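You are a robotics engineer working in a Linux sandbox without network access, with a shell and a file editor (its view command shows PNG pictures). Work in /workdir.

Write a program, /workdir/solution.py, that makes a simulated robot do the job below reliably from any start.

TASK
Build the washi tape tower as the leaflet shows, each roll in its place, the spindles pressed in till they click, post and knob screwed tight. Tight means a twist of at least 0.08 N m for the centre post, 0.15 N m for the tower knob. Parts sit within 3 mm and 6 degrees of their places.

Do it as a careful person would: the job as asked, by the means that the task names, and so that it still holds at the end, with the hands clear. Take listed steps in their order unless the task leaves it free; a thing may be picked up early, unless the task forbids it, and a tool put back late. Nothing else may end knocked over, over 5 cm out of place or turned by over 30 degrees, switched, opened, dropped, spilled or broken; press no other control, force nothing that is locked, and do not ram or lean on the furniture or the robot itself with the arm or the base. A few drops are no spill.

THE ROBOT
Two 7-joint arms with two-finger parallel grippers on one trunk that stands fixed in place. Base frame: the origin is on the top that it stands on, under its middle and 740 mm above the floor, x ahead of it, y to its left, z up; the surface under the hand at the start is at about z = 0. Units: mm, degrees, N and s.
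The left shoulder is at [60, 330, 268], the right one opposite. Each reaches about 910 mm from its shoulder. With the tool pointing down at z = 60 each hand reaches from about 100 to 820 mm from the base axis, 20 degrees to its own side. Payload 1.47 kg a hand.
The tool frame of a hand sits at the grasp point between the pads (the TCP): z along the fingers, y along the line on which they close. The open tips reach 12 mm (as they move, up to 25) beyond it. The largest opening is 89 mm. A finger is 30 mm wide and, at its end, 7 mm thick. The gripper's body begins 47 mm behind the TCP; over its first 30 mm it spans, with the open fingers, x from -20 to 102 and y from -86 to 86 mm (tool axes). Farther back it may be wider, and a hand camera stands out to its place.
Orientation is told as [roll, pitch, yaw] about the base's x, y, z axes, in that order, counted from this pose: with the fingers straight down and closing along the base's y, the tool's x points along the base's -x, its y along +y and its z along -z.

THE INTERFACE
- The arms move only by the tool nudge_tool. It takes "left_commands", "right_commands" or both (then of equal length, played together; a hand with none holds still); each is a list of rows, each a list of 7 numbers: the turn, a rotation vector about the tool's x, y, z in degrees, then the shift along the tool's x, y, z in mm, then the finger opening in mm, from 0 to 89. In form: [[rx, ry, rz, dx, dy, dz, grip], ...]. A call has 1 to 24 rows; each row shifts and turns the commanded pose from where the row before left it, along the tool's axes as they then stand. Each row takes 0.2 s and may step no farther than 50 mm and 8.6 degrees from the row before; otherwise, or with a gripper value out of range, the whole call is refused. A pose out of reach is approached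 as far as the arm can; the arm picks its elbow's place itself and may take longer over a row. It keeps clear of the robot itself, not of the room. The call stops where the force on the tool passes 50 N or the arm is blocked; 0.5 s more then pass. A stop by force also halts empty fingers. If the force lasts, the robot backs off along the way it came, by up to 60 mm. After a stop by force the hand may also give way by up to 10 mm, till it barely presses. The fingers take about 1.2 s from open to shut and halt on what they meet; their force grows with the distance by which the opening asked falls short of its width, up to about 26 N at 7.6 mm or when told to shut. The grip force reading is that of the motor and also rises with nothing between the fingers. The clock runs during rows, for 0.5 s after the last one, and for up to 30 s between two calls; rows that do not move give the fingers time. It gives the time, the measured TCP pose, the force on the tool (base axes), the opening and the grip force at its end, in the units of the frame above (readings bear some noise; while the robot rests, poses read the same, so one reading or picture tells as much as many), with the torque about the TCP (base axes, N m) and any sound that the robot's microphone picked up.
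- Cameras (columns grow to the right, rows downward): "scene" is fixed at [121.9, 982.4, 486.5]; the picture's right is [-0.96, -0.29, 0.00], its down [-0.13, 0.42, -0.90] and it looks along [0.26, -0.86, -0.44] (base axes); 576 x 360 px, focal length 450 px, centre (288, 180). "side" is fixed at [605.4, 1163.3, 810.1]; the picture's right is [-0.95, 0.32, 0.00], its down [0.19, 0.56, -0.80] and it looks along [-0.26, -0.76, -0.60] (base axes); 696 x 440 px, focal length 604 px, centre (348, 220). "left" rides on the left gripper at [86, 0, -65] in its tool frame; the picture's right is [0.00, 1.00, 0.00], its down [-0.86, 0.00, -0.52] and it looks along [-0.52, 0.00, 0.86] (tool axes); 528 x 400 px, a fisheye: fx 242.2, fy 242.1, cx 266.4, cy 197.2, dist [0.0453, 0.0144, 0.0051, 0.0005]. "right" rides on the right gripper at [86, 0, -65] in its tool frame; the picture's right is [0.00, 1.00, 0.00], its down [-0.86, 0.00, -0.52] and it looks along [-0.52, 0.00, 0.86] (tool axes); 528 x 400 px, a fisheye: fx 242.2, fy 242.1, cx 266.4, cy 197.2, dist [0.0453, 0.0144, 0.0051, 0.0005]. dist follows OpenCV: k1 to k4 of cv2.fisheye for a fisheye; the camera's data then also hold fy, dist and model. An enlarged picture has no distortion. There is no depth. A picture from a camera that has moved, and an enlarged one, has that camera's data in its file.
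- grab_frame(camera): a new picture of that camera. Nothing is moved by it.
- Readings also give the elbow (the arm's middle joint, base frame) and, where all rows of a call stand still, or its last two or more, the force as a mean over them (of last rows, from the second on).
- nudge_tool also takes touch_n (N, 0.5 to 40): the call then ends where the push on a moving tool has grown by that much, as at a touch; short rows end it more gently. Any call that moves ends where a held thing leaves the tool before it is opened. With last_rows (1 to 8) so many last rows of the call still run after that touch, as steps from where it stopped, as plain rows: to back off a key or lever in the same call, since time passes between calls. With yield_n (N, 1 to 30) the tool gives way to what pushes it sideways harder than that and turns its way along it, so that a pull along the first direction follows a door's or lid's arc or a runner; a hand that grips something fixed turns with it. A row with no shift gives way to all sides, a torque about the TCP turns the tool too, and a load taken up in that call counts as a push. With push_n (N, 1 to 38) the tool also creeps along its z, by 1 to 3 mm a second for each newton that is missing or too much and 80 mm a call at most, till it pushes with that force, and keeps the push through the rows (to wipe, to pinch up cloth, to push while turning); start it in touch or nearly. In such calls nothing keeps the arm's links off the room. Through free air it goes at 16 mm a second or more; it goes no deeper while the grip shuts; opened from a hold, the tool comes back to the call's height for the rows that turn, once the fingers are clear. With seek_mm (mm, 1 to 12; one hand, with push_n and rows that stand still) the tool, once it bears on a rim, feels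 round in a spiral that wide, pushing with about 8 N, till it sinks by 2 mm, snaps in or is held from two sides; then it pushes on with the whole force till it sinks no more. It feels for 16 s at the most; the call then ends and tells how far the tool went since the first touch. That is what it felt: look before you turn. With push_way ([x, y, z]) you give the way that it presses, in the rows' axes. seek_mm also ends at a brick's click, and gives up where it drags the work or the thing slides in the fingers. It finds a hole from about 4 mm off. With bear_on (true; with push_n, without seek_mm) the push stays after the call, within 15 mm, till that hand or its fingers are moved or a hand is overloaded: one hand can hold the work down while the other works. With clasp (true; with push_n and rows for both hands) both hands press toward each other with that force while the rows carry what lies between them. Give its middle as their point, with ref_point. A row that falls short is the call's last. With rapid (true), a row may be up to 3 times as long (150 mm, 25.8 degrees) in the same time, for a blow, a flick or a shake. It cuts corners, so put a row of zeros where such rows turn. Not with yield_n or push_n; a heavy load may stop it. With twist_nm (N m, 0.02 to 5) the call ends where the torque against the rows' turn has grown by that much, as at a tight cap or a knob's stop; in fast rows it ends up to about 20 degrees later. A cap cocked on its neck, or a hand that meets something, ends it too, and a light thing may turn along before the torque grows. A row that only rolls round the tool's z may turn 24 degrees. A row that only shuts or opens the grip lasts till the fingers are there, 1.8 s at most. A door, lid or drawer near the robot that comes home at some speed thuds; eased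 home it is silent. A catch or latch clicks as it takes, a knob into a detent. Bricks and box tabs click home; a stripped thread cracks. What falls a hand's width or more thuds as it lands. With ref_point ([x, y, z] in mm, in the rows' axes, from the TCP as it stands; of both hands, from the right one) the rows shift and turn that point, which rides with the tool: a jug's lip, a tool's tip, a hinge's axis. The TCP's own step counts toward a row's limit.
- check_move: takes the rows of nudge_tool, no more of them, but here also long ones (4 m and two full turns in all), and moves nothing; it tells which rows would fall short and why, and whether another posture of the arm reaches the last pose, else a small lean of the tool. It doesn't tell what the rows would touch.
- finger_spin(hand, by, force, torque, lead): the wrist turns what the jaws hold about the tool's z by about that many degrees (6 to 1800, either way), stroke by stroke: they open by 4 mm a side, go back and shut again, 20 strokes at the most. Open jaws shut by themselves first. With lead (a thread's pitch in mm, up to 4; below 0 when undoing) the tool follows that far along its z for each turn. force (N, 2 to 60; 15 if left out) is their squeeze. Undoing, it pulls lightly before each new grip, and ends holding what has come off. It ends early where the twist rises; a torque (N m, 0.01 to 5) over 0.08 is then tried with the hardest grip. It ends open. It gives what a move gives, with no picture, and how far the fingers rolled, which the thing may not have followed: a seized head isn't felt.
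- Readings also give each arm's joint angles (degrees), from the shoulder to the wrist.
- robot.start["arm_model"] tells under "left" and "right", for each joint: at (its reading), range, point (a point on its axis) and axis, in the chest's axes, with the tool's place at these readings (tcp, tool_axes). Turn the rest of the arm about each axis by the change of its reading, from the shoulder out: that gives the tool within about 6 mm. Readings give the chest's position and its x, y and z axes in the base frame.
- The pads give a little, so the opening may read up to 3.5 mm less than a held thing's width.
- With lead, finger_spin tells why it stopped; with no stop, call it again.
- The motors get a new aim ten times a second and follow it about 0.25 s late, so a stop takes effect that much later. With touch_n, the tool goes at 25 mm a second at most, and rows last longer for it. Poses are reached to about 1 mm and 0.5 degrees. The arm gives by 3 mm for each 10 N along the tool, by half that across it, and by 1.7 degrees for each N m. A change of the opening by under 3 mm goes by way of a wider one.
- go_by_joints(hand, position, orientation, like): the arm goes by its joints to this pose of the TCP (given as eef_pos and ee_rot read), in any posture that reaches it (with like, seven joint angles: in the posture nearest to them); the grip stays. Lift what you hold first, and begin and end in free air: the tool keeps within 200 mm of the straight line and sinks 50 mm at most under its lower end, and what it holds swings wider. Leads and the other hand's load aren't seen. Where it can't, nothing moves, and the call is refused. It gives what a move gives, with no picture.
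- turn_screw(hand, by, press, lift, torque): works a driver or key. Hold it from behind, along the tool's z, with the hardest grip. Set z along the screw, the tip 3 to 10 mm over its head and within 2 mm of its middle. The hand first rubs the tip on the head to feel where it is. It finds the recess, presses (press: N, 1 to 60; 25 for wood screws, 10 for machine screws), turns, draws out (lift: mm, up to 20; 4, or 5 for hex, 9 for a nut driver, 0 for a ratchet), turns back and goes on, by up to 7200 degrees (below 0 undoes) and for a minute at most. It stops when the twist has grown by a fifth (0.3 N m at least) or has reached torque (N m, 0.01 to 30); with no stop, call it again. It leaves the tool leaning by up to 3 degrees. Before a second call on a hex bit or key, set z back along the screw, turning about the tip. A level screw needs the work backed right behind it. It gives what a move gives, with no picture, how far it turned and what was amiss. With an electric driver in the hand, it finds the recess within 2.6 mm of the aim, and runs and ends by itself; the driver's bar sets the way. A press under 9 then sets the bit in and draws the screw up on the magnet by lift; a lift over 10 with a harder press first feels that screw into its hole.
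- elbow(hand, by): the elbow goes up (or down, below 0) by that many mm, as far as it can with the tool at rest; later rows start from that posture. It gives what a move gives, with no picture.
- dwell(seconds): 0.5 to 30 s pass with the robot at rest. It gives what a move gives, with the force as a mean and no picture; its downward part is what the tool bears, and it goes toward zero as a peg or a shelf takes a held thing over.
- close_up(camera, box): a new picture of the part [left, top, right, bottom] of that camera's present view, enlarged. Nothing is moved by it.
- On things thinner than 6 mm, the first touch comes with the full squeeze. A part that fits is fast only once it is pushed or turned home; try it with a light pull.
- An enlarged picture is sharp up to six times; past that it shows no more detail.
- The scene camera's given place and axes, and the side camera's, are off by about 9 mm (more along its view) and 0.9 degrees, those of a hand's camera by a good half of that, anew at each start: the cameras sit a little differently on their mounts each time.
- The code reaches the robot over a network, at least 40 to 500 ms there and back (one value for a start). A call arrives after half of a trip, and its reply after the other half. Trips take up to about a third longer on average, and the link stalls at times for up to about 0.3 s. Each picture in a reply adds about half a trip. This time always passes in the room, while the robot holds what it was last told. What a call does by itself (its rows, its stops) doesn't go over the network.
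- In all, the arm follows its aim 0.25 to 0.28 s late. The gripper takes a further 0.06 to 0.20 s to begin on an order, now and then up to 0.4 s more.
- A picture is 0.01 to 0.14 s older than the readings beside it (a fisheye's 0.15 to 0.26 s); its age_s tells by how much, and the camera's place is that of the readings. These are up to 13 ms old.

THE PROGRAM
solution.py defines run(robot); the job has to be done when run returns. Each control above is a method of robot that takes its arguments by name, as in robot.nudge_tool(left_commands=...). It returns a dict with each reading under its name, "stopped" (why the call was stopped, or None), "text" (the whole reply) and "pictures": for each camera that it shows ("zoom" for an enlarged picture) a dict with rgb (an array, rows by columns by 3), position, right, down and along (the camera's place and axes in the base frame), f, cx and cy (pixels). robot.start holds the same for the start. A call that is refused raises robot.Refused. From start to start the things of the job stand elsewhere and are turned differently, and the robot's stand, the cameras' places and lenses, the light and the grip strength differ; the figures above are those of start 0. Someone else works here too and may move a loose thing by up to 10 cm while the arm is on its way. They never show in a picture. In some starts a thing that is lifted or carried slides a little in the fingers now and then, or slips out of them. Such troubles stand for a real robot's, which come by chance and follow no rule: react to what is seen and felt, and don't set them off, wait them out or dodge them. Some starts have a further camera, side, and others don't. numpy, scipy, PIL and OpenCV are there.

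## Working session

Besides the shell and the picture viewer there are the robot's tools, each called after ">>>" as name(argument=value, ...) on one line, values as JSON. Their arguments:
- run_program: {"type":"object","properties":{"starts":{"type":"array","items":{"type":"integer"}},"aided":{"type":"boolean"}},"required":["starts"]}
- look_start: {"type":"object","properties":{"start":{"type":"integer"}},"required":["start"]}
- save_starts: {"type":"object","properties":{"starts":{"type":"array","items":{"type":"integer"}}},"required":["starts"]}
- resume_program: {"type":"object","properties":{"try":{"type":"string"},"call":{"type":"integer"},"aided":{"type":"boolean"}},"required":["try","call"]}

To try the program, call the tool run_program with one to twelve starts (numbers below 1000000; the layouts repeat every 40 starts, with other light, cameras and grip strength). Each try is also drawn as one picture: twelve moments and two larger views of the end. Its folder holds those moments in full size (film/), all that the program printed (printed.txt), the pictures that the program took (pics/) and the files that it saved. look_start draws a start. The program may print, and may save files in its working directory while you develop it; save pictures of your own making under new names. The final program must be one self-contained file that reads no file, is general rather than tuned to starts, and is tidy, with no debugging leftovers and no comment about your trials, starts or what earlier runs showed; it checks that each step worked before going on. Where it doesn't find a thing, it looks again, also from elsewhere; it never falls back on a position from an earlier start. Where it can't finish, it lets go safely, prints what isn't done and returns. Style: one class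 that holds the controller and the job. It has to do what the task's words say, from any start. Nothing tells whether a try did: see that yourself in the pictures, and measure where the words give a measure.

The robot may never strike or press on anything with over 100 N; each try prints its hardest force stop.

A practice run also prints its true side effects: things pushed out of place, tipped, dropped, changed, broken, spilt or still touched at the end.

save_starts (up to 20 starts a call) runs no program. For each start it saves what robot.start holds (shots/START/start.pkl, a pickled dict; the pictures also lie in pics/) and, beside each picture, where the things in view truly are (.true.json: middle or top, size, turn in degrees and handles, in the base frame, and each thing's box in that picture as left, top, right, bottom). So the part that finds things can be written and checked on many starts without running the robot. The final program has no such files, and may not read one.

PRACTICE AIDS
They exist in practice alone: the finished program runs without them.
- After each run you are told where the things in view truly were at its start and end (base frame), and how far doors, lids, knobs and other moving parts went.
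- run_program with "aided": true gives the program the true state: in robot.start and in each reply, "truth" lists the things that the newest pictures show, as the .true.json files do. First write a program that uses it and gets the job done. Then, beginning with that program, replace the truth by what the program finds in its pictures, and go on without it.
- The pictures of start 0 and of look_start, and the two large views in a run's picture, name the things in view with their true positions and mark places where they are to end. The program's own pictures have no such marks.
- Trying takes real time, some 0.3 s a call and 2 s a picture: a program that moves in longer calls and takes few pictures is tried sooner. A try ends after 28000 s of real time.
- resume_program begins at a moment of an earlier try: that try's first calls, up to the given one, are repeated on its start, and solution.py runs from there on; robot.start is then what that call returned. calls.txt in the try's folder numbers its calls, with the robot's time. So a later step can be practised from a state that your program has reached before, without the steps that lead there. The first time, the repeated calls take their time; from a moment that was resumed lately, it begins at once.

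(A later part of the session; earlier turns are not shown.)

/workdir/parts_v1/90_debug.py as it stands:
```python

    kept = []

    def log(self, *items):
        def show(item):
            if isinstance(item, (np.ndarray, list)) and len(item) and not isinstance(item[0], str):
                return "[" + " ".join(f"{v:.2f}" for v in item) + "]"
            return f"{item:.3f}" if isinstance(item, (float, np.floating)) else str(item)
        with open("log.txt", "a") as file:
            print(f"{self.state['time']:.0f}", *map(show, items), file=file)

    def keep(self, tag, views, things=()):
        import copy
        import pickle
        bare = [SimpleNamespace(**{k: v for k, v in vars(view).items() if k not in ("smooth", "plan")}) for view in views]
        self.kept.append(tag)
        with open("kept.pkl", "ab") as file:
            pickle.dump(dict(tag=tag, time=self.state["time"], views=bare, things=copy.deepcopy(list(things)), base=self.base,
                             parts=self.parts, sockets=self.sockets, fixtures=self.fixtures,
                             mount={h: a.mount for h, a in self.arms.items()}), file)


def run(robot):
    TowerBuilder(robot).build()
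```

```bash
cd /workdir; cat parts/30_vision.py parts/40_scan.py
```

```text
    # ------------------------------------------------------------------ shapes

    def circle(self, radius, height, centre=np.zeros(3)):
        """Rows of point, tangent and the normal of a face that must be in view."""
        angles = np.linspace(0.0, 360.0, int(np.clip(3.0 * radius, 12, 90)), endpoint=False)
        out = self.ray(angles)
        return np.hstack([centre + radius * out + height * UP, self.ray(angles + 90.0), 0.0 * out])

    def line(self, start, end, face=np.zeros(3)):
        length = np.linalg.norm(end - start)
        count = int(max(length / 2.5, 1))
        points = start + np.outer((np.arange(count) + 0.5) / count, end - start)
        return np.hstack([points, np.tile([*(end - start) / length, *face], (count, 1))])

    def make_shapes(self):
        """For each kind of thing its sharp edges, its turned sides and cylinders that fill it."""
        shapes = {}
        for kind, profile in PROFILES.items():
            spans = [(*low, *high) for low, high in zip(profile, profile[1:]) if high[1] > low[1]]
            shapes[kind] = SimpleNamespace(
                edges=[self.circle(*corner) for corner in profile],
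                sides=[(r0, z0, z1) for r0, z0, r1, z1 in spans if r0 == r1],
                solids=[(0.0, 0.0, min(r0, r1), z0, z1) for r0, z0, r1, z1 in spans])
        for kind, circles in SKINS.items():
            shapes[kind].skin = np.vstack([self.circle(*circle)[:, :3] for circle in circles])
        shapes["base"].edges += [self.circle(*ring, socket) for socket in SOCKETS for ring in RING_CIRCLES]
        plate = shapes["plate"] = SimpleNamespace(edges=[self.circle(3.7, 9.0)], sides=[], solids=[])
        plate.skin = np.vstack([self.line(0.2 * socket, 0.8 * socket)[:, :3] for socket in SOCKETS]) + 9.0 * UP
        for socket in SOCKETS:
            out = socket / 46.0
            side = np.cross(UP, out)
            corners = [along * out + across * side
                       for along, across in ((8.66, -15), (60, -15), (60, 15), (8.66, 15))]
            for start, end in zip(corners, corners[1:]):
                plate.edges += [self.line(start + 9.0 * UP, end + 9.0 * UP),
                                self.line(start, end, np.cross(end - start, UP))]
            plate.edges.append(self.circle(5.7, 9.0, socket))
            plate.solids += [(*(along * out[:2]), 15.0, 0.0, 9.0) for along in (10.0, 28.0, 45.0)]
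        for shape in shapes.values():
            shape.edges = np.vstack(shape.edges)
        shapes["holder"] = SimpleNamespace(solids=[(0.0, 0.0, 40.0, 0.0, 16.0)])
        shapes["column"] = SimpleNamespace(solids=[(0.0, 0.0, 64.0, 0.0, 15.0), (0.0, 0.0, 50.0, 0.0, 330.0)])
        return shapes

    @staticmethod
    def thing(kind, pos, rot=np.eye(3)):
        return SimpleNamespace(kind=kind, pos=np.array(pos, float), rot=rot)

    @staticmethod
    def part(kind, colour, name, ring, height):
        width, depth, entry = HANDLING[kind]
        return SimpleNamespace(
            kind=kind, colour=colour, name=name, ring=ring, height=height, width=width, depth=depth, entry=entry,
            pos=None, rot=np.eye(3), last_seen=None, hand=None, in_hand=None, disturbed=False, placed=False,
            fast=kind not in ("post", "spindle", "knob"), done=False)

    @staticmethod
    def tips(gap):
        """How far the finger tips reach beyond the TCP."""
        return np.interp(gap, [16, 26, 42, 58, 74, 89], [25.0, 24.8, 23.6, 21.2, 17.5, 12.0])

    def hand_boxes(self, gap):
        """The hand as boxes in the tool frame: rows of lower and upper corners."""
        tip, half = self.tips(gap), gap / 2.0
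        finger = [(-15.5, half, tip - 42, 15.5, half + 7, tip), (-9, half, tip - 50, 9, half + 13, tip - 9),
                  (-14, half, -48, 14, half + 30, tip - 45), (-14, 0, -80, 14, half + 47, -44)]
        mirrored = [(x0, -y1, z0, x1, -y0, z1) for x0, y0, z0, x1, y1, z1 in finger]
        body = [(-24, -50, -100, 24, 50, -47), (-37, -50, -200, 37, 50, -100), (-55, -25, -119, -32, 25, -82),
                (30, -15, -99, 112, 15, -65)]
        return np.array(finger + mirrored + body, float)

    # ------------------------------------------------------------------ pictures

    def view(self, hand, picture):
        """A picture with the camera and the hand as they stood when it was taken."""
        return SimpleNamespace(
            hand=hand, rgb=picture["rgb"],
            origin=np.array(picture["position"], float),
            axes=np.array([picture["right"], picture["down"], picture["along"]], float).T,
            focal=np.array([picture["f"], picture.get("fy", picture["f"])]),
            centre=np.array([picture["cx"], picture["cy"]]), dist=picture.get("dist"),
            tool=self.pose(hand), gap=self.gap(hand))

    def grab(self, hand):
        return self.view(hand, self.robot.grab_frame(camera=hand)["pictures"][hand])

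    def zoom(self, hand, things, margin=8.0):
        """An enlarged picture of things."""
        lens, (pos, rot) = self.arms[hand].lens, self.pose(hand)
        lens.origin, lens.axes = pos + rot @ CAMERA_AT, rot @ CAMERA_AXES
        points, across = self.contours(lens.origin, things)
        pixels = self.project(lens, np.vstack([points + margin * across, points - margin * across]))
        size = np.array(lens.rgb.shape[1::-1]) - 1
        low, high = np.clip(pixels.min(0), 0, size), np.clip(pixels.max(0), 0, size)
        side = np.clip((high - low).max(), 80, 300)
        low = np.clip((low + high - side) / 2, 0, size - side)
        reply = self.robot.close_up(camera=hand, box=[int(value) for value in (*low, *(low + side))])
        return self.view(hand, reply["pictures"]["zoom"])

    def camera(self, view):
        """The place and axes of a view's camera, corrected for the error of its mount."""
        mount = self.arms[view.hand].mount
        return view.origin + view.axes @ mount[:3], view.axes @ self.turn(mount[3:])

    def project(self, view, points):
        origin, axes = self.camera(view)
        local = (points - origin) @ axes
        if view.dist is None:
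            scale = 1.0 / np.maximum(local[..., 2], 1e-3)
        else:
            radius = self.flat(local) + 1e-9
            angle = np.arctan2(radius, local[..., 2])
            scale = angle * np.polyval([*view.dist[::-1], 1.0], angle ** 2) / radius
        return (view.centre + view.focal * local[..., :2] * scale[..., None]).astype(np.float32)

    def sample(self, view, points):
        """The picture's colours at an array of points with two leading axes."""
        if not hasattr(view, "smooth"):
            view.smooth = cv2.GaussianBlur(view.rgb.astype(np.float32), (0, 0), 0.6 if view.dist is not None else 1.0)
        return cv2.remap(view.smooth, self.project(view, points), None, cv2.INTER_LINEAR,
                         borderMode=cv2.BORDER_REPLICATE)

    def visible(self, view, points, things=()):
        """Which points are in the picture and hidden neither by the fingers nor by things."""
        eye = self.camera(view)[0]
        pixels = self.project(view, points)
        seen = ((pixels > 4) & (pixels < np.array(view.rgb.shape[1::-1]) - 5)).all(-1)
        if view.dist is not None:
            seen &= self.flat(pixels - view.centre) < 1.1 * view.focal[0]
        pos, rot = view.tool
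        start, way = (eye - pos) @ rot, (points - eye) @ rot + 1e-9
        for box in self.hand_boxes(view.gap)[:9]:
            low, high = (box[:3] - 0.7 - start) / way, (box[3:] + 0.7 - start) / way
            enter, leave = np.minimum(low, high).max(-1), np.maximum(low, high).min(-1)
            seen &= (enter > leave) | (enter > 0.99) | (leave < 0.0)
        return seen & self.in_sight(eye, points, things)

    def in_sight(self, eye, points, things):
        seen = np.ones(points.shape[:-1], bool)
        for thing in things:
            start, way = (eye - thing.pos) @ thing.rot, (points - eye) @ thing.rot + 1e-9
            for x, y, radius, bottom, top in self.shapes[thing.kind].solids:
                low, high = (bottom + 0.2 - start[2]) / way[..., 2], (top - 0.2 - start[2]) / way[..., 2]
                enter, leave = np.maximum(np.minimum(low, high), 0.0), np.minimum(np.maximum(low, high), 1.0)
                off = start[:2] - (x, y)
                nearest = np.clip(-way[..., :2] @ off / self.flat(way) ** 2, enter, leave)
                seen &= (enter > leave) | (self.flat(off + nearest[..., None] * way[..., :2]) > radius - 0.25)
        return seen

    def contours(self, eye, things):
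        """Points on the edges of things as seen from eye, and across each edge a unit step."""
        points, tangents = [], []
        for thing in things:
            shape, start = self.shapes[thing.kind], (eye - thing.pos) @ thing.rot
            rows = [shape.edges[np.einsum("ij,ij->i", shape.edges[:, 6:], start - shape.edges[:, :3]) >= 0.0]]
            for radius, bottom, top in shape.sides:
                if self.flat(start) > radius + 1.0:
                    spread = np.degrees(np.arccos(radius / self.flat(start)))
                    for out in radius * self.ray(self.heading(start) + np.array([-spread, spread])):
                        rows.append(self.line(out + bottom * UP, out + top * UP))
            rows = np.vstack(rows)
            points.append(thing.pos + rows[:, :3] @ thing.rot.T)
            tangents.append(rows[:, 3:6] @ thing.rot.T)
        points, tangents = np.vstack(points), np.vstack(tangents)
        across = np.cross(points - eye, tangents)
        return points, across / np.linalg.norm(across, axis=1, keepdims=True)

    def outline(self, view, things, others):
        points, across = self.contours(self.camera(view)[0], things)
        seen = self.visible(view, points, [*things, *others])
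        return points[seen], across[seen]

    def edge_profiles(self, view, points, across, offsets):
        """How strong an edge is, from 0 to 1, at these offsets across each point."""
        pixel = np.median(np.linalg.norm(points - view.origin, axis=1)) / view.focal[0]
        colours = self.sample(view, points[:, None] + across[:, None] * offsets[:, None])
        half = max(int(round(1.0 * pixel / (offsets[1] - offsets[0]))), 1)
        padded = np.pad(colours, ((0, 0), (half, half), (0, 0)), mode="edge")
        change = np.linalg.norm(padded[:, 2 * half:] - padded[:, :-2 * half], axis=2)
        change /= colours.mean(2) + 25.0
        return change / (change + 0.12), pixel

    def match(self, views, things, spread, others=(), axes=np.eye(3), search=True):
        """Moves things as one body till their outline lies on the edges in the pictures.

        spread tells how far each of three shifts and three turns about axes may be off, and
        with six more numbers the same for the camera's mount. Returns how good the match is.
        """
        spread = np.r_[spread, np.zeros(12 - len(spread))]
        free = spread > 0
        random = np.random.default_rng(0)
        total, quality = np.zeros(free.sum()), 0.0
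        for stage in range(3):
            pivot, slopes, profiles, pixels = things[0].pos, [], [], []
            reach = 2.5 * spread[:3].max() + 2.0 if search and stage == 0 else 3.0
            offsets = np.arange(-reach, reach + 0.01, 0.1)
            for view in views:
                points, across = self.outline(view, things, others)
                if len(points) < 8:
                    continue
                eye, eye_axes = self.camera(view)
                slopes.append(np.hstack([
                    across @ axes, np.radians(np.cross(points - pivot, across)) @ axes,
                    -across @ view.axes, -np.radians(np.cross(points - eye, across)) @ eye_axes])[:, free])
                profile, pixel = self.edge_profiles(view, points, across, offsets)
                profiles.append(profile)
                pixels.append(np.full(len(points), max(pixel, 0.2)))
            if not slopes:
                return 0.0
            slopes, profiles, pixels = np.vstack(slopes), np.vstack(profiles), np.concatenate(pixels)
            step = np.zeros(free.sum())
            if search and stage == 0:
                some = random.permutation(len(slopes))[:400]
                for scale in (1.0, 0.4, 0.15):
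                    trials = step + scale * spread[free] * random.uniform(-2.0, 2.0, (1500, len(step)))
                    index = np.clip(np.rint((trials @ slopes[some].T + reach) / 0.1), 0, len(offsets) - 1)
                    step = trials[profiles[some, index.astype(int)].mean(1).argmax()]
            peaks = np.zeros_like(profiles)
            inner = profiles[:, 1:-1]
            peaks[:, 1:-1] = inner * ((inner >= profiles[:, :-2]) & (inner > profiles[:, 2:]))
            for width in (2.5, 1.8, 1.3, 1.3):
                miss = (offsets - (slopes @ step)[:, None]) / (width * pixels[:, None])
                scores = peaks * np.exp(-0.5 * miss ** 2)
                weights = (scores.max(1) / pixels) ** 2
                prior = 1.0 / spread[free] ** 2
                step = np.linalg.solve((slopes.T * weights) @ slopes + np.diag(prior),
                                       slopes.T @ (weights * offsets[scores.argmax(1)]) - prior * total)
            total += step
            quality = scores.max(1).mean()
            change = np.zeros(12)
            change[free] = step
            self.arms[views[0].hand].mount += change[6:]
            turn = self.turn(axes @ change[3:6])
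            for thing in things:
                thing.pos, thing.rot = pivot + turn @ (thing.pos - pivot) + axes @ change[:3], turn @ thing.rot
        return quality

    # ------------------------------------------------------------------ searching the table

    def plan_view(self, view):
        """The picture laid onto the table: its edges by their doubled angle, its warmth, and a weight."""
        if not hasattr(view, "plan"):
            eye, span = self.camera(view)[0], np.arange(-240, 241) * CELL
            around = np.dstack([*np.meshgrid(span, span), np.full((481, 481), -eye[2])])
            colours = self.sample(view, eye + around)
            slope = cv2.Sobel(colours, -1, 1, 0) + 1j * cv2.Sobel(colours, -1, 0, 1)
            edge = (slope ** 2).sum(2) / (4.0 * (colours.mean(2) + 25.0)) ** 2
            edge /= np.abs(edge) + 0.12 * np.sqrt(np.abs(edge)) + 1e-6
            weight = np.clip(1.0 - (self.flat(around) / (1.3 * eye[2])) ** 2, 0.0, 1.0)
            weight[weight > 0] *= self.visible(view, (eye + around)[weight > 0], self.fixtures)
            weight = cv2.erode(weight, np.ones((5, 5)))
            warmth = (colours[..., 0] - colours[..., 2]) / (colours.sum(2) + 15.0)
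            view.plan = (np.dstack([edge.real, edge.imag, warmth, weight > 0]) * weight[..., None]).astype(np.float32)
        return view.plan

    def level(self, view, z, x=MAP_X[None], y=MAP_Y[:, None]):
        """The edges and weights of a view at points of height z, by default at the map's cells."""
        eye = self.camera(view)[0]
        scale = eye[2] / (eye[2] - z) / CELL
        u, v = np.broadcast_arrays((x - eye[0]) * scale + 240, (y - eye[1]) * scale + 240)
        return cv2.remap(self.plan_view(view), u.astype(np.float32), v.astype(np.float32), cv2.INTER_LINEAR)

    def scan(self, views, kind, rot, z, levels):
        """For each cell of the map, how well the edges fit a thing that lies there."""
        thing, eye = self.thing(kind, z * UP, rot), 1e4 * UP + 1.0
        points, across = self.contours(eye, [thing])
        keep = self.in_sight(eye, points, [thing]) & (points[:, 2] > 3.0)
        points, normals = points[keep], (across[keep, 0] + 1j * across[keep, 1]) ** 2
        score = 0.0
        heights = np.round(points[:, 2] / 5.0) * 5.0
        half = int(self.flat(points).max() / CELL) + 2
        for height in np.unique(heights):
            if height not in levels:
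                total = sum(self.level(view, height) for view in views)
                levels[height] = total[..., :2] / (total[..., 3:] + 0.25)
            kernel = np.zeros((2 * half + 1,) * 2, complex)
            cells = np.rint(points[heights == height, 1::-1] / CELL).astype(int) + half
            np.add.at(kernel, tuple(cells.T), normals[heights == height] / len(points))
            score += cv2.filter2D(levels[height][..., 0], -1, kernel.real)
            score += cv2.filter2D(levels[height][..., 1], -1, kernel.imag)
        radius, bottom, top = (self.shapes[kind].sides or [(0, 0, 0)])[0]
        if rot[2, 2] > 0.9 and top - bottom > 50.0:
            sides, weight = 0.0, 2.0
            for view in views:
                eye = self.camera(view)[0]
                out = (MAP_X[None] - eye[0]) + 1j * (MAP_Y[:, None] - eye[1]) + 1e-3
                side = (1j * out / np.abs(out)).astype(np.complex64)
                normal = side ** 2
                for sign in (-radius, radius):
                    for height in (25.0, 40.0, 55.0, 68.0):
                        edge = self.level(view, height, MAP_X + sign * side.real, MAP_Y[:, None] + sign * side.imag)
                        sides += edge[..., 0] * normal.real + edge[..., 1] * normal.imag
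                        weight += edge[..., 3]
            score = 0.4 * score + 0.6 * sides / weight
        return score

    def candidates(self, views, kind, poses, count, levels, allowed=True):
        """The best places for a thing in any of these poses, each a turn and a height."""
        scores = np.array([self.scan(views, kind, rot, z, levels) for rot, z in poses])
        best, found = scores.max(0) * allowed, []
        for _ in range(count):
            row, column = np.unravel_index(best.argmax(), best.shape)
            rot, z = poses[scores[:, row, column].argmax()]
            found.append(self.thing(kind, [MAP_X[column], MAP_Y[row], z], rot))
            found[-1].score = best[row, column]
            cv2.circle(best, (int(column), int(row)), 10, 0.0, -1)
        return found

    def colour(self, views, thing, others=()):
        """A part's colour against the table round it: brightness, red to green, yellow to blue."""
        shape, tints = self.shapes[thing.kind], []
        for view in views:
            points = thing.pos + shape.skin @ thing.rot.T
            points = points[self.visible(view, points, [thing, *others])]
            ground = self.at_height(thing.pos, 0.0) + self.circle(45.0, 0.0)[:, :3]
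            ground = ground[self.visible(view, ground, [thing, *others])]
            if len(points) > 5 and len(ground) > 20 and self.flat(thing.pos - view.origin) < 1.1 * view.origin[2]:
                own, table = (np.log(np.median(self.sample(view, p[None])[0], 0) + 10.0) for p in (points, ground))
                tints.append(own - table)
        if not tints:
            return np.full(3, 9.0)
        red, green, blue = np.median(tints, 0)
        return np.array([(red + green + blue) / 3.0, red - green, (red + green) / 2.0 - blue])

    def mismatch(self, part, colour):
        return np.linalg.norm((colour - COLOURS[part.colour]) / [0.22, 0.06, 0.08])

    def map_table(self, views):
        """Finds the foot of the leaflets and the cells that lie on the table before them."""
        total = sum(self.level(view, 0.0) for view in views)
        warmth, seen = total[..., 2] / (total[..., 3] + 1e-6), total[..., 3] > 0.05
        reach = np.hypot(MAP_X - self.base.pos[0], MAP_Y[:, None] - self.base.pos[1])
        warmth /= np.median(warmth[seen & (reach < 200.0)])
        wood = (seen & (warmth > 0.6)).astype(np.float32)
        _, labels, stats, _ = cv2.connectedComponentsWithStats((seen & (warmth < 0.6)).astype(np.uint8))
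        paper = (labels > 0) & (stats[labels, cv2.CC_STAT_AREA] > 900)
        onset = paper & (np.roll(cv2.blur(wood, (61, 1)), 31, 1) > 0.55) & (MAP_X > self.base.pos[0] + 80.0)
        feet = np.where(onset.any(1), MAP_X[onset.argmax(1)], MAP_X[-1])
        self.leaflet = np.median(feet[np.abs(MAP_Y - self.base.pos[1]) < 150.0])
        self.boards = minimum_filter1d(np.minimum(median_filter(feet, 15), self.leaflet + 185.0), 9)
        self.bare = cv2.blur(wood, (45, 45)) * (MAP_X < self.boards[:, None])
```

```bash
cd /workdir; cat parts/50_survey.py parts/60_plan.py
```

```text
    # ------------------------------------------------------------------ finding the parts

    def seat(self, part):
        """Where a part's foot belongs."""
        socket = SOCKETS[self.sockets[part.ring]] if part.ring else np.zeros(3)
        return self.base.pos + self.base.rot @ socket + part.height * UP

    def things(self, but=()):
        """All that stands on the table, with the fitted parts where the base has them."""
        for part in self.parts:
            if part.placed:
                part.pos, part.rot = self.seat(part), self.base.rot
        found = [self.base, *self.fixtures, *(part for part in self.parts if part.pos is not None)]
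        return [thing for thing in found if thing is not None and not any(thing is other for other in but)]

    def frame(self):
        """The base and the parts that are fixed to it without play."""
        self.things()
        return [self.base] + [part for part in self.parts if part.placed and part.kind in ("post", "spindle")]

    def viewpoint(self, hand, pos, rot):
        """Travels to a pose, or as near to it as is easy for the arm."""
        for shoulder, far in ((self.arms[self.other(hand)].shoulder, 2000.0), (self.arms[hand].shoulder, 640.0)):
            radius = np.clip(self.flat(pos - shoulder), 290.0, far)
            pos = self.at_height(shoulder + radius * self.ray(self.heading(pos - shoulder)), pos[2])
        roll = self.wrist_angles(hand, pos, rot)[1]
        rot = self.turn(UP * (np.clip(roll, -150.0, 150.0) - roll)) @ rot
        if not self.reachable(hand, pos, rot):
            return False
        self.travel(hand, pos, rot)
        return True

    def find_base(self, hand):
        """Looks for the base till one picture shows it clearly, and tells its rings by colour."""
        poses = [(self.turn(UP * angle), 0.0) for angle in range(0, 120, 6)]
        stands = [(330, 120, 90), (330, 330, -90), (330, 0, -90), (330, 480, 90),
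                  (330, -100, 90), (330, 600, -90), (400, 200, 0), (400, -100, 0)]
        if self.base is not None:
            stands = [(*(self.base.pos - 40.0 * self.ray(heading))[:2], heading) for heading in (-90, 0, 70)] + stands
        for x, y, heading in stands:
            if not self.viewpoint(hand, np.array([x, y, 320.0]), self.tool(heading)):
                continue
            base = self.candidates([self.grab(hand)], "base", poses, 1, {})[0]
            view = self.zoom(hand, [base], 15.0)
            built = [self.thing(part.kind, base.pos + base.rot @ socket + part.height * UP)
                     for part in self.parts if part.placed
                     for socket in (SOCKETS if part.ring else np.zeros((1, 3)))]
            quality = self.match([view], [base], [4, 4, 0.5 if self.arms[hand].calibrated else 6, 0, 0, 2], built)
            tints = []
            for socket in SOCKETS:
                points = base.pos + self.circle(23.6, 15.0, socket)[:, :3] @ base.rot.T
                points = points[self.visible(view, points, built)]
                if len(points) > 5:
                    red, green, _ = np.median(self.sample(view, points[None])[0], 0) + 10.0
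                    tints.append(np.log(red / green))
            self.log("base", base.pos, base.score, quality, tints)
            if quality > 0.5 and len(tints) == 3 and np.diff(np.sort(tints)).min() > 0.15:
                base.pos[2] = 0.0
                self.base, self.sockets = base, dict(zip(("green", "brown", "red"), np.argsort(tints)))
                return
        raise RuntimeError("the base is not to be seen")

    def calibrate(self, hand):
        """Finds the error of a hand camera's mount from views of the base from all round."""
        arm, views, rows, places = self.arms[hand], [], [], []
        azimuth = self.heading(self.base.pos - arm.shoulder)
        for roll, height, lean in ((-135, 220, 0), (-45, 260, -25), (45, 200, 0), (135, 280, 0),
                                   (0, 220, -15), (90, 240, 15), (-90, 240, 0)):
            pos = self.at_height(self.base.pos + 30.0 * self.ray(azimuth + roll), height)
            if len(views) == 4 or not self.viewpoint(hand, pos, self.tool(azimuth + roll, lean)):
                continue
            view, seen = self.zoom(hand, [self.base], 15.0), self.thing("base", self.base.pos, self.base.rot)
            others = self.things(but=[self.base])
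            if max(self.match([view], [seen], [spread, spread, 5, 0, 0, 2], others) for spread in (8, 3)) > 0.5:
                views.append(view)
                rows.append(np.hstack([view.axes, -np.eye(3)[:, :2]]))
                places.append(seen.pos)
                self.base.rot = seen.rot
        if len(views) < 3:
            raise RuntimeError("the base is not where it was seen")
        solution = np.linalg.lstsq(np.vstack(rows), -np.concatenate(places), rcond=None)[0]
        arm.mount[:3] += solution[:3]
        self.base.pos = self.at_height(solution[3:], 0.0)
        spread = [2, 2, 0, 0, 0, 1, 4, 4, 4, 0.6, 0.6, 0.6]
        quality = self.match(views, [self.base], spread, self.things(but=[self.base]), search=False)
        self.log("calibrated", hand, quality, self.base.pos, arm.mount)
        if quality < 0.5:
            arm.mount[:] = 0.0
            raise RuntimeError("the views of the base do not agree")
        arm.calibrated = True

    def survey_views(self, shift):
        """Pictures of the whole table round the base, from both directions."""
        views = []
        for x, y, heading in ((90, 330, -70), (-70, 130, -110), (90, -60, -70), (-70, -260, -110), (70, -380, -80),
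                              (-90, -230, 80), (90, -50, 70), (-90, 130, 90), (90, 300, 70), (-70, 420, 100)):
            pos = np.array([np.clip(self.base.pos[0], 310.0, 390.0) + x, self.base.pos[1] + y + shift, 300.0])
            if self.viewpoint("left", pos, self.tool(heading + 0.2 * shift)):
                views.append(self.grab("left"))
        return views

    def resting_poses(self, kind, fallen):
        """Groups of turns and heights at which a kind of part may rest on the table."""
        if kind == "plate":
            return [[(self.turn(UP * angle), 0.0) for angle in range(0, 120, 6)]]
        poses = [[(np.eye(3), 0.0)]]
        if kind == "post":
            poses.append([(np.eye(3), 4.0)])
        if fallen:
            poses.append([(self.turn(UP * angle) @ LYING, HANDLING[kind][0] / 2.0) for angle in range(0, 360, 10)])
        return poses

    def middle(self, thing):
        return thing.pos + thing.rot[:, 2] * max(solid[4] for solid in self.shapes[thing.kind].solids) / 2.0

    def identify(self, views, centre, reach):
        """Gives each part that is lost, or lay within reach of centre, the place that fits it best."""
        loose = [part for part in self.parts
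                 if not part.placed and (part.pos is None or self.flat(part.pos - centre) < reach)]
        x, y = MAP_X[None], MAP_Y[:, None]
        allowed = ((self.bare > 0.35) & (np.hypot(x - self.base.pos[0], y - self.base.pos[1]) > 76.0)
                   & (np.hypot(x - centre[0], y - centre[1]) < reach + 30.0))
        levels, offers, others = {}, [], self.things(but=loose)
        for kind in dict.fromkeys(part.kind for part in loose):
            parts = [part for part in loose if part.kind == kind]
            for poses in self.resting_poses(kind, any(part.disturbed for part in parts)):
                for thing in self.candidates(views, kind, poses, len(parts) + 3, levels, allowed):
                    near = [view for view in views if self.flat(thing.pos - view.origin) < 1.1 * view.origin[2]]
                    if thing.score < 0.2 or not near:
                        continue
                    spread = [1.5, 1.5, 0, 0, 0, 3 if len(poses) > 1 else 0]
                    merit = thing.score + self.match(near, [thing], spread, others, search=len(poses) > 1)
                    colour = self.colour(near, thing, others)
                    thing.colour = colour
                    offers += [(merit - 0.08 * self.mismatch(part, colour), part, thing) for part in parts]
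        settled = [part for part in self.parts if not part.placed and not any(part is other for other in loose)]
        for merit, part, thing in sorted(offers, key=lambda offer: -offer[0]):
            if merit > 0.75 and not any(other is part or self.overlap(thing, other) for other in settled):
                part.pos, part.rot = thing.pos, thing.rot
                settled.append(part)
                self.log("  found", part.name, part.pos, part.rot[:, 2], merit, thing.colour, self.mismatch(part, thing.colour))
        post = self.parts[0]
        if not post.placed and post.pos is not None and post.pos[2] == 4.0:
            self.fixtures[3:] = [self.thing("holder", self.at_height(post.pos, 0.0))]

    def overlap(self, first, second):
        widths = [70.0 if thing.kind == "plate" else HANDLING[thing.kind][0] for thing in (first, second)]
        return self.flat(self.middle(first) - self.middle(second)) < 0.45 * sum(widths)

    def survey(self):
        """Finds the base and all loose parts; looks again from elsewhere for those it misses."""
        self.set_grip("left", OPEN)
        self.find_base("left")
        if not self.arms["left"].calibrated:
            self.calibrate("left")
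        views = []
        for shift in (0.0, 90.0, -90.0):
            views += self.survey_views(shift)
            self.keep("survey", views)
            self.map_table(views)
            self.identify(views, self.base.pos, 1000.0)
            missing = [part for part in self.parts if part.pos is None]
            if not missing:
                return
            for part in missing:
                part.disturbed = True
        self.log("missing", [part.name for part in missing])

    def seek(self, part):
        """Looks for a lost part round the place where it was, then all over the table."""
        part.disturbed, hand, views = True, self.hand, []
        if part.last_seen is not None and self.arms[hand].calibrated:
            self.set_grip(hand, OPEN)
            azimuth = self.heading(part.last_seen - self.arms[hand].shoulder)
            for roll in (-120.0, 0.0, 120.0):
                pos = self.at_height(part.last_seen + 30.0 * self.ray(azimuth + roll), 250.0)
                if self.viewpoint(hand, *self.keep_back(pos, self.tool(azimuth + roll))):
                    views.append(self.grab(hand))
        if views:
            self.keep("seek", views)
            self.identify(views, part.last_seen, 150.0)
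        if part.pos is None:
            self.survey()
        if part.pos is None:
            raise LookupError("it is not to be seen anywhere")

    # ------------------------------------------------------------------ choosing a grasp

    def hand_points(self, gap):
        """Points on the surface of the hand, in the tool frame."""
        clouds = []
        for box in self.hand_boxes(gap):
            spans = [np.linspace(low, high, int((high - low) / 10.0) + 2) for low, high in zip(box[:3], box[3:])]
            grid = np.stack(np.meshgrid(*spans), -1).reshape(-1, 3)
            clouds.append(grid[((grid == box[:3]) | (grid == box[3:])).any(1)])
        return np.vstack(clouds)

    def clearance(self, points, things):
        """The least room between points and the table, leaflets, wall and things."""
        x, y, z = points.T
        room = min((np.interp(y, MAP_Y, self.boards) + 0.55 * z - x).min() - 4.0, self.leaflet + 185.0 - x.max())
        for thing in things:
            if self.flat(thing.pos - points[0]) > 280.0:
                continue
            for cx, cy, radius, bottom, top in self.shapes[thing.kind].solids:
                upright = thing.rot[2, 2] > 0.9
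                for along in [top] if upright else np.linspace(bottom, top, 5):
                    centre = thing.pos + thing.rot @ [cx, cy, along] + (0.0 if upright else radius) * UP
                    room = min(room, np.maximum(self.flat(points - centre) - radius, 4.0 * (z - centre[2])).min())
        return room

    def merit(self, hand, pos, rot, cloud, things):
        """How good a pose is for the hand; not above zero if it cannot be used."""
        radius = self.flat(pos - WRIST * rot[:, 2] - self.arms[hand].shoulder)
        roll = abs(self.wrist_angles(hand, pos, rot)[1])
        points = pos + cloud @ rot.T
        if not 208.0 < radius < 700.0 or roll > 160.0 or points[cloud[:, 2] < -30.0, 2].min() < 6.0:
            return 0.0
        ease = 1.0 - roll / 700.0 - max(240.0 - radius, radius - 675.0, 0.0) / 60.0
        return (min(self.clearance(points, things), 25.0) - 3.0) * ease

    def grip_pose(self, part, rot, out):
        """Where the TCP stands to grip a part with these tool axes, out from the part's axis."""
        axis, tip = part.rot[:, 2], self.tips(part.width)
        slope = rot[:, 0] @ axis
        touch = np.clip(-16.0 * slope, -8.0, 8.0)
        point = part.pos + part.rot @ out + axis * (part.depth + (15.5 - abs(touch)) * abs(slope))
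        pos = point - rot @ [touch, 0.0, tip]
        if abs(slope) > 0.95:
            pos = self.middle(part) - (tip - 8.0) * rot[:, 2]
        lowest = pos[2] + tip * rot[2, 2] - 15.5 * abs(rot[2, 0])
        return pos + max(2.0 - lowest, 0.0) * UP

    def grips(self, part, lean):
        """The tool axes and offsets with which a part can be gripped at this lean."""
        if part.kind == "plate":
            return [(self.tool(self.heading(part.rot @ socket) + about, lean), 0.6 * socket)
                    for socket in SOCKETS for about in (0.0, 180.0)]
        if part.rot[2, 2] > 0.9:
            headings = np.arange(0.0, 360.0, 15.0)
        else:
            headings = self.heading(part.rot[:, 2]) + np.array([180.0] if lean else [0.0, 180.0])
        return [(self.tool(heading, lean), np.zeros(3)) for heading in headings]

    def seats(self, part):
        """The poses, alike for its shape, in which a part is brought to its seat."""
        return [self.thing(part.kind, self.seat(part) + 3.0 * UP, self.base.rot @ self.turn(UP * angle))
                for angle in range(0, 360, 120 if part.kind == "plate" else 15)]

    def stands(self, part):
        """Upright poses of a part on free spots of the table."""
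        return [self.thing(part.kind, spot, self.turn(UP * angle))
                for spot in self.free_spots() for angle in range(0, 360, 30)]

    def beds(self, part):
        """Lying poses of a part on free spots, from which a leaning hand can stand it up."""
        beds, cloud, things = [], self.hand_points(part.width + 20.0), self.things(but=[part])
        for spot in self.free_spots():
            for angle in self.heading(spot - self.arms["left"].shoulder) + np.array([-130, -100, -70, 70, 100, 130]):
                bed = SimpleNamespace(**vars(part))
                bed.pos, bed.rot = spot + part.width / 2.0 * UP, self.turn(UP * angle) @ LYING
                bed.pos = bed.pos + self.at_height(spot - self.middle(bed), 0.0)
                rot, out = self.grips(bed, -55.0)[0]
                pos = self.grip_pose(bed, rot, out)
                if self.merit("left", pos, rot, cloud, things) > 6.0 and self.reachable("left", pos, rot):
                    beds.append(bed)
        return beds

    def placing(self, hand, part, in_hand, rests, least=0.0):
        """The best of some poses for a part that lies like this in a hand, with the tool's axes."""
        cloud, things, options = self.hand_points(part.width + 10.0), self.things(but=[part]), []
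        for rest in rests:
            rot = rest.rot @ in_hand[1].T
            pos = rest.pos - rot @ in_hand[0]
            beside = [thing for thing in things if thing is self.base or self.flat(thing.pos - rest.pos) > 5.0]
            options.append((self.merit(hand, pos, rot, cloud, beside), rest, pos, rot))
        for merit, rest, pos, rot in sorted(options, key=lambda option: -option[0])[:4]:
            if merit > least and self.reachable(hand, pos, rot):
                return rest, rot
        return None

    def plan(self, part, rests, leans):
        """Chooses a hand and a grip with which a part can be taken to one of some poses."""
        things, cloud = self.things(but=[part]), self.hand_points(part.width + 20.0)
        for least in (9.0, 0.0):
            for lean in leans:
                for hand in self.arms:
                    picks = [(self.grip_pose(part, rot, out), rot, out) for rot, out in self.grips(part, lean)]
                    picks = [(self.merit(hand, *pick[:2], cloud, things), *pick) for pick in picks]
                    for merit, pos, rot, out in sorted(picks, key=lambda pick: -pick[0])[:6]:
                        in_hand = rot.T @ (part.pos - pos), rot.T @ part.rot
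                        if (merit > least and self.reachable(hand, pos, rot)
                                and self.placing(hand, part, in_hand, rests, least / 3.0)):
                            self.log("plan", part.name, hand, "lean", lean, "heading", self.heading(rot[:, 0]), merit)
                            return hand, rot, out
        return None

    def free_spots(self):
        """Places on the bare table, far from all things, from where a part is easily taken."""
        x, y = np.meshgrid(MAP_X[::10], MAP_Y[::10])
        spots = np.dstack([x, y, 0.0 * x])[(self.bare[::10, ::10] > 0.8) & (x < self.leaflet - 60.0)]
        radii = np.array([self.flat(spots - arm.shoulder) for arm in self.arms.values()])
        spots = spots[(radii.min(0) > 260.0) & (radii[0] < 640.0) & (spots[:, 0] > 150.0)
                      & (self.flat(spots - self.base.pos) < 330.0)]
        room = np.min([self.flat(spots - self.middle(thing)) - (75.0 if thing.kind in ("base", "plate", "column") else 35.0)
                       for thing in self.things()], 0)
        chosen = []
        for spot in spots[np.argsort(-room)][:max(int((room > 45.0).sum()), 1)]:
            if all(self.flat(spot - other) > 90.0 for other in chosen):
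                chosen.append(spot)
        return chosen[:4]
```

```bash
cd /workdir; cat parts/70_job.py parts/90_debug.py
```

```text
    # ------------------------------------------------------------------ handling a part

    def hold(self, part):
        """Notes how a part lies in its hand."""
        pos, rot = self.pose(part.hand)
        part.in_hand = rot.T @ (part.pos - pos), rot.T @ part.rot

    def holds(self, part):
        return part.hand is not None and abs(self.gap(part.hand) - part.width) < 5.0

    def track(self, part):
        """Brings the place of a held part up to date."""
        pos, rot = self.pose(part.hand)
        part.pos, part.rot = pos + rot @ part.in_hand[0], rot @ part.in_hand[1]
        if not self.holds(part):
            raise RuntimeError("it is not in the fingers")

    def descend(self, hand, z, limit):
        """Lowers the tool to a height. Returns False if it touches something before that."""
        tare = self.force(hand)
        for _ in range(4):
            if not self.shift(hand, (z - self.arms[hand].aim[0][2]) * UP, step=5.0, touch_n=limit):
                return True
            self.follow(hand, [], rest=3)
            self.log("touch", self.pose(hand)[0], self.force(hand) - tare)
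            if (self.force(hand) - tare)[2] > 1.2:
                break
        return False

    def close_in(self, hand, pos):
        """Lowers the open fingers round a part."""
        self.descend(hand, pos[2] + 6.0, 4.0)
        if self.pose(hand)[0][2] < pos[2] + 9.0:
            self.shift(hand, pos - self.pose(hand)[0], step=3.0, rest=3, touch_n=4.0)
        if self.pose(hand)[0][2] > pos[2] + 2.5:
            raise RuntimeError("the fingers met something on their way down")

    def grip(self, part, hand):
        """Shuts the fingers on a part, which they bring into their middle."""
        self.set_grip(hand, 0.0)
        pos, rot = self.pose(hand)
        part.pos = part.pos - rot[:, 1] * (rot[:, 1] @ (part.pos - pos))
        part.hand = hand
        self.hold(part)
        self.log("gripped", self.gap(hand), self.state[hand + "_grasp_force"], part.in_hand[0])
        self.track(part)

    def ready(self, hand, opening):
        if not self.arms[hand].calibrated:
            self.set_grip(hand, OPEN)
            self.calibrate(hand)
        self.arms[hand].grip = opening

    def pick(self, part, hand, rot, out):
        """Looks at a part from close by, grips it and lifts it."""
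        self.ready(hand, part.width + 20.0)
        grasp, turns = part.rot.T @ rot, part.kind == "plate" or part.rot[2, 2] < 0.9
        self.travel(hand, self.grip_pose(part, rot, out) + 55.0 * UP, rot)
        view, seen = self.zoom(hand, [part], 16.0), self.thing(part.kind, part.pos, part.rot)
        quality = self.match([view], [seen], [3, 3, 0.1, 0, 0, 3 * turns], self.things(but=[part]))
        self.log("pick", part.name, seen.pos, seen.pos - part.pos, "q", quality)
        self.keep("pick", [view], [seen])
        if quality < 0.28:
            raise RuntimeError("it is not where it was seen")
        part.pos, part.rot, rot = self.at_height(seen.pos, part.pos[2]), seen.rot, seen.rot @ grasp
        pos = self.grip_pose(part, rot, out)
        self.arrive(hand, [(pos + 45.0 * UP, rot)], rest=3)
        self.close_in(hand, pos)
        self.grip(part, hand)
        self.arrive(hand, [(self.arms[hand].aim[0] + 20.0 * UP, rot)], step=7.0, rest=0)

    def line_up(self, part, foot, rot):
        """The tool pose near these axes that holds a part upright with its foot at a point."""
        offset, held = part.in_hand
        if part.kind == "plate":
            turn = self.heading((self.base.rot.T @ rot @ held)[:, 0])
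            rot = self.base.rot @ self.turn(UP * 120.0 * np.round(turn / 120.0)) @ held.T
        else:
            tilt = np.degrees(np.cross((rot @ held)[:, 2], UP))
            rot = self.turn(tilt) @ rot if np.linalg.norm(tilt) > 0.5 else rot
        return foot - rot @ offset, rot

    def carry(self, part, rests, rise):
        """Takes a held part to the best of some poses, so much higher. Returns that pose."""
        found = self.placing(part.hand, part, part.in_hand, rests)
        if not found:
            raise RuntimeError("the hand finds no room to set it down")
        rest, rot = found
        self.travel(part.hand, rest.pos + rise * UP - rot @ part.in_hand[0], rot,
                    max(120.0 + np.linalg.norm(part.in_hand[0]), 150.0))
        self.track(part)
        return rest

    def measure_tower(self, view):
        before = self.base.pos
        self.base.pos = self.at_height(before, 0.0)
        seen = [self.thing(thing.kind, thing.pos, thing.rot) for thing in self.frame()]
        quality = self.match([view], seen, [2.5, 2.5, 0.2, 0, 0, 2], self.things(but=self.frame()))
        self.log("  tower", seen[0].pos, seen[0].pos - before, self.heading(seen[0].rot[:, 0]), "q", quality)
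        self.base_lost = quality < 0.4
        if self.base_lost:
            raise RuntimeError("the base is not where it was seen")
        self.base.pos, self.base.rot = seen[0].pos, seen[0].rot

    def measure_held(self, view, part):
        """Finds how a part really lies in the fingers, in which it may have slid or turned."""
        self.track(part)
        others, best = self.things(but=[part]), None
        for spread in ([0.7, 0.4, 0.05, 0.2, 0.4, 0.5], [3, 0.4, 3, 0.2, 3, 0.5], [7, 0.4, 7, 0.2, 8, 0.5]):
            seen = self.thing(part.kind, part.pos, part.rot)
            spread[5] *= part.kind == "plate"
            quality = self.match([view], [seen], spread, others, view.tool[1])
            if best is None or quality > best[0] + 0.04:
                best = quality, seen
            self.log("     try", view.tool[1].T @ (seen.pos - part.pos), self.turn_vector(view.tool[1].T @ seen.rot @ part.rot.T @ view.tool[1]), quality)
        if best[0] > 0.3:
            part.pos, part.rot = best[1].pos, best[1].rot
            self.hold(part)

    def present(self, part):
        """Carries a part over its seat, looks at both and lines them up."""
        hand = part.hand
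        self.carry(part, self.seats(part), part.entry + 17.0 - part.height)
        for _ in range(4):
            self.track(part)
            view = self.zoom(hand, [self.base, part])
            self.keep("present", [view], [part] + self.frame())
            self.measure_held(view, part)
            self.measure_tower(view)
            pos, rot = self.line_up(part, self.at_height(self.seat(part), part.entry + 20.0), self.arms[hand].aim[1])
            if np.linalg.norm(pos - self.arms[hand].aim[0]) < 4.0:
                self.arrive(hand, [(pos - 14.0 * UP, rot)], step=6.0, rest=3)
                return
            self.arrive(hand, [(pos, rot)])
        raise RuntimeError("it does not stay lined up")

    def feel_down(self, part, goal, tare):
        """Lowers a part in small steps over goal. Returns False if it bears on something first."""
        for _ in range(30):
            self.track(part)
            force = self.force(part.hand) - tare
            self.log("     ", part.pos - goal, force)
            if force[2] > 2.2:
                return False
            if part.pos[2] < goal[2] + 0.3:
                return True
            self.shift(part.hand, np.clip((goal - part.pos) * [0.8, 0.8, 1.0], -1.6, 1.6), rest=3)
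        return False

    def press(self, hand, tare, load, steps=12):
        """Presses down with a load, and gives way to what pushes the tool sideways."""
        for _ in range(steps):
            force = self.force(hand) - tare
            self.log("     press", self.pose(hand)[0], force, self.heard)
            if abs(force[2] - load) < 1.0 + 0.12 * load and self.flat(force) < 1.5 + 0.45 * load:
                return
            self.shift(hand, np.clip((force - load * UP) * [0.13, 0.13, 0.33], -2.0, 2.0), rest=3)

    def enter(self, part):
        """Brings a part into its hole or onto its pins. Returns the tool's force without a load."""
        hand = part.hand
        tare = self.force(hand)
        floor = 85.0 if part.kind == "plate" else part.entry - 3.0
        for attempt in range(14):
            aside = (0.0 if attempt < 3 else 0.6 if attempt < 8 else 1.1) * self.ray(attempt * 144.0)
            if self.feel_down(part, self.at_height(self.seat(part) + aside, floor), tare) or part.pos[2] < floor + 1.2:
                return tare
            view = self.zoom(hand, [self.base, part])
            self.keep("contact", [view], [part] + self.frame())
            self.measure_tower(view)
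            self.measure_held(view, part)
            self.log("contact", part.pos - self.seat(part), part.entry - part.height)
            self.shift(hand, 4.0 * UP, rest=0)
            lifted = self.at_height(self.seat(part), part.pos[2] + 3.0)
            self.follow(hand, [self.line_up(part, lifted, self.arms[hand].aim[1])], rest=3)
        raise RuntimeError("it does not go in")

    def rise(self, hand):
        pos, rot = self.arms[hand].aim
        self.follow(hand, [(pos + 16.0 * UP, rot)], step=8.0, rest=0)
        self.arrive(hand, [(self.at_height(pos, max(pos[2] + 50.0, 160.0)), rot)])

    def release(self, part):
        """Opens the fingers a little and takes the hand up and away."""
        hand, part.hand = part.hand, None
        self.set_grip(hand, part.width + 10.0)
        self.rise(hand)

    def put_down(self, part, rests):
        """Sets a held part down on the table."""
        hand = part.hand
        rest = self.carry(part, rests, 40.0)
        self.measure_held(self.zoom(hand, [part], 16.0), part)
        pos, rot = self.arms[hand].aim
        if rest.rot[2, 2] > 0.9 and part.kind != "plate":
            pos, rot = self.line_up(part, rest.pos + 40.0 * UP, rot)
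        self.arrive(hand, [(pos - 15.0 * UP, rot)], rest=3)
        tare = self.force(hand)
        self.descend(hand, pos[2] - 38.0, 3.0)
        self.press(hand, tare, 2.5, 6)
        self.press(hand, tare, 0.5, 3)
        self.track(part)
        self.log("put down", part.name, part.pos - rest.pos, part.rot[:, 2])
        part.pos, part.rot = self.at_height(part.pos, rest.pos[2]), rest.rot
        self.release(part)

    # ------------------------------------------------------------------ the steps of the job

    def take(self, part):
        """Picks a part up so that it can be fitted; stands it up or moves it first where need be."""
        for _ in range(4):
            if part.pos is None:
                self.seek(part)
            if part.rot[2, 2] > 0.9:
                ways = [(self.seats, LEANS), (self.stands, LEANS)]
            else:
                ways = [(self.stands, (-45.0, -55.0)), (self.beds, (0.0,))]
            for poses, leans in ways:
                rests = poses(part)
                grip = self.plan(part, rests, leans)
                if grip:
                    break
            else:
                raise RuntimeError("no hand gets at it")
            self.pick(part, *grip)
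            if poses == self.seats:
                return
            self.put_down(part, rests)
        raise RuntimeError("no hand can take it to its seat")

    def insert(self, part):
        """Sets a held part onto its seat and lets go."""
        hand, self.heard = part.hand, ""
        self.present(part)
        if "roll" in part.kind:
            self.track(part)
            self.shift(hand, self.at_height(self.seat(part) - part.pos, -3.0), rest=3)
            self.track(part)
            self.descend(hand, max(part.height + self.pose(hand)[0][2] - part.pos[2] + 0.5, 45.0), 3.0)
            self.track(part)
            if part.pos[2] > 74.0:
                raise RuntimeError("it does not go over the spindle")
        else:
            tare = self.enter(part)
            if part.kind == "spindle":
                self.click(part, tare)
            else:
                self.press(hand, tare, 3.0, 8)
            self.press(hand, tare, 0.0)
            self.track(part)
        self.log("seated", part.pos - self.seat(part), self.heard)
        part.placed = True
        self.release(part)

    def click(self, part, tare):
        """Presses a spindle down till it is heard to snap in."""
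        for load in (5.0, 9.0, 14.0):
            self.press(part.hand, tare, load)
            part.fast = "snap" in self.heard or "click" in self.heard
            if part.fast:
                return

    def twist(self, hand, count):
        """The mean torque on the tool about the vertical."""
        readings = []
        for _ in range(count):
            self.note(self.robot.dwell(seconds=0.5))
            readings.append(self.state[hand + "_moment"][2])
        return np.mean(readings)

    def spin(self, hand, angle, **options):
        """Rolls the upright tool clockwise, as seen from above."""
        pos, rot = self.arms[hand].aim
        return self.follow(hand, [(pos, rot @ self.turn(UP * angle * share)) for share in (1 / 3, 2 / 3, 1)], **options)

    def reach_for(self, part, roll):
        """Takes hold of a part on its seat from straight above. Returns the force without a load."""
        for hand, arm in self.arms.items():
            rot = self.tool(self.heading(self.seat(part) - arm.shoulder) + roll)
            standing = SimpleNamespace(**vars(part))
            if self.reachable(hand, self.grip_pose(standing, rot, np.zeros(3)), rot):
                break
        else:
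            raise RuntimeError("no hand can get straight over it")
        self.ready(hand, part.width + 12.0)
        self.travel(hand, self.grip_pose(standing, rot, np.zeros(3)) + 55.0 * UP, rot)
        standing.pos = self.inspect(part).pos
        standing.pos[:2] = self.seat(part)[:2]
        self.close_in(hand, self.grip_pose(standing, rot, np.zeros(3)))
        tare = self.force(hand)
        self.grip(part, hand)
        self.follow(hand, [], rest=3)
        return tare

    def screw(self, part):
        """Screws a part down, stroke by stroke, till the twist that the task asks for is felt."""
        torque, load = TIGHT[part.kind]
        tare, hand, snug = self.reach_for(part, 140.0), part.hand, False
        for stroke in range(16):
            if snug:
                for step in range(10):
                    self.press(hand, tare, load)
                    self.spin(hand, 9.0, spin=3.0, rest=3)
                    twist = self.twist(hand, 5)
                    self.log("   tighten", twist, self.force(hand) - tare, self.pose(hand)[0], self.heard)
                    if step > 0 and twist < 0.4 * torque:
                        break
                    part.fast |= twist > torque + 0.02
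                snug = False
            else:
                self.press(hand, tare, load)
                snug = bool(self.spin(hand, 280.0, rest=0, twist_nm=0.055))
            self.log("stroke", stroke, self.pose(hand)[0], self.force(hand) - tare, self.wrist_angles(hand, *self.pose(hand))[1], snug, self.heard)
            self.follow(hand, [(self.pose(hand)[0], self.arms[hand].aim[1])], rest=0)
            self.base.pos = self.at_height(self.pose(hand)[0], 0.0)
            if part.fast:
                return
            self.set_grip(hand, part.width + 9.0)
            self.spin(hand, self.wrist_angles(hand, *self.arms[hand].aim)[1] - 140.0, rest=3)
            tare = self.force(hand)
            self.set_grip(hand, 0.0)
            if not self.holds(part):
                raise RuntimeError("it is not in the fingers")
        raise RuntimeError("it does not get tight")

    def fasten(self, part):
        if part.kind == "spindle":
            tare, self.heard = self.reach_for(part, 0.0), ""
            self.click(part, tare)
            self.press(part.hand, tare, 0.0)
        else:
            self.screw(part)
        self.release(part)

    def inspect(self, part):
        """Finds a part on the tower in a new picture."""
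        view = self.zoom(self.hand, self.frame() + [part])
        self.measure_tower(view)
        seen = self.thing(part.kind, self.seat(part) + (0.0 if part.fast else 3.0) * UP, self.base.rot)
        play = 1.2 if "roll" in part.kind else 0.3
        seen.quality = self.match([view], [seen], [play, play, 2, 0, 0, 0], self.things(but=[part]))
        self.keep("inspect", [view], [seen] + self.frame())
        self.log("inspect", part.name, seen.pos - self.seat(part), "q", seen.quality)
        return seen

    def recover(self, part):
        """Gets the hand into free air after a mishap and notes what has become of the part."""
        hand = self.hand
        if self.holds(part) and not part.placed:
            self.rise(hand)
        else:
            if part.hand is not None:
                part.pos = self.pose(hand)[0]
            part.hand = None
            self.set_grip(hand, max(self.gap(hand), min(self.gap(hand) + 10.0, OPEN)))
            self.rise(hand)
            if not part.placed and part.pos is not None:
                part.last_seen, part.pos = part.pos, None
        if self.base_lost:
            self.find_base(hand)
            self.base_lost = False

    def fit(self, part):
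        """Does one step of the leaflet, and tries again where something goes amiss."""
        troubled, failures = False, 0
        for _ in range(10):
            try:
                self.checkpoint()
                if troubled:
                    self.recover(part)
                    troubled, failures = False, failures + 1
                if part.hand and failures % 2 == 0:
                    self.put_down(part, self.stands(part))
                if not part.placed:
                    if not part.hand:
                        self.take(part)
                    self.insert(part)
                if not part.fast:
                    self.checkpoint()
                    self.fasten(part)
                self.inspect(part)
                part.done = True
                return
            except RuntimeError as trouble:
                print(f"{part.name}: {trouble}")
                self.log("TROUBLE", part.name, trouble, self.pose(self.hand)[0], self.gap(self.hand), self.heard)
                troubled = True
        raise LookupError("it could not be fitted")

    def build(self):
        if self.base is None:
            self.park("right")
            self.park("left")
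            self.survey()
        for part in self.parts:
            if not part.done:
                self.fit(part)
        self.park("left")
        self.park("right")

    def log(self, *items):
        def show(item):
            if isinstance(item, (np.ndarray, list)) and len(item) and not isinstance(item[0], str):
                return "[" + " ".join(f"{v:.2f}" for v in item) + "]"
            return f"{item:.3f}" if isinstance(item, (float, np.floating)) else str(item)
        with open("log.txt", "a") as file:
            print(f"{self.state['time']:.0f}", *map(show, items), file=file)

    def keep(self, tag, views, things=()):
        import copy
        import pickle
        bare = [SimpleNamespace(**{k: v for k, v in vars(view).items() if k not in ("smooth", "plan")}) for view in views]
        for view in bare:
            view.rgb = cv2.imencode(".jpg", np.ascontiguousarray(view.rgb), [cv2.IMWRITE_JPEG_QUALITY, 97, cv2.IMWRITE_JPEG_SAMPLING_FACTOR, cv2.IMWRITE_JPEG_SAMPLING_FACTOR_444])[1]
        with open("kept.pkl", "ab") as file:
            pickle.dump(dict(tag=tag, time=self.state["time"], views=bare, things=copy.deepcopy(list(things)), base=self.base,
                             parts=self.parts, sockets=self.sockets, fixtures=self.fixtures,
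                             mount={h: a.mount for h, a in self.arms.items()}), file)

    def checkpoint(self):
        import pickle
        import zlib
        state = {k: v for k, v in vars(self).items() if k not in ("robot", "shapes", "state", "bare", "arms")}
        state["state"] = {k: v for k, v in self.state.items() if k not in ("pictures", "arm_model")}
        state["bare"] = None if self.bare is None else (self.bare * 50).astype(np.uint8)
        state["arms"] = {h: SimpleNamespace(**vars(a)) for h, a in self.arms.items()}
        for arm in state["arms"].values():
            arm.lens = SimpleNamespace(**{**vars(arm.lens), "rgb": np.zeros(arm.lens.rgb.shape, np.uint8)})
        with open("states.pkl", "ab") as file:
            pickle.dump((self.robot.count, zlib.compress(pickle.dumps(state))), file)
        self.log("checkpoint", self.robot.count)


class Counter:
    def __init__(self, robot, count=0):
        self.robot, self.count, self.start, self.Refused = robot, count, robot.start, robot.Refused

    def __getattr__(self, name):
        def call(**options):
            self.count += 1
            return getattr(self.robot, name)(**options)
        return call


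RESUME = None


def run(robot):
    import base64
    import pickle
    import zlib
    if RESUME is None:
        builder = TowerBuilder(Counter(robot))
    else:
        builder = TowerBuilder.__new__(TowerBuilder)
        vars(builder).update(pickle.loads(zlib.decompress(base64.b64decode(RESUME[1]))))
        builder.robot, builder.shapes = Counter(robot, RESUME[0]), builder.make_shapes()
        builder.bare = builder.bare.astype(np.float32) / 50
        builder.log("resumed", robot.start.get("time"))
        exec(RESUME[2], globals(), dict(self=builder))
    builder.build()
```

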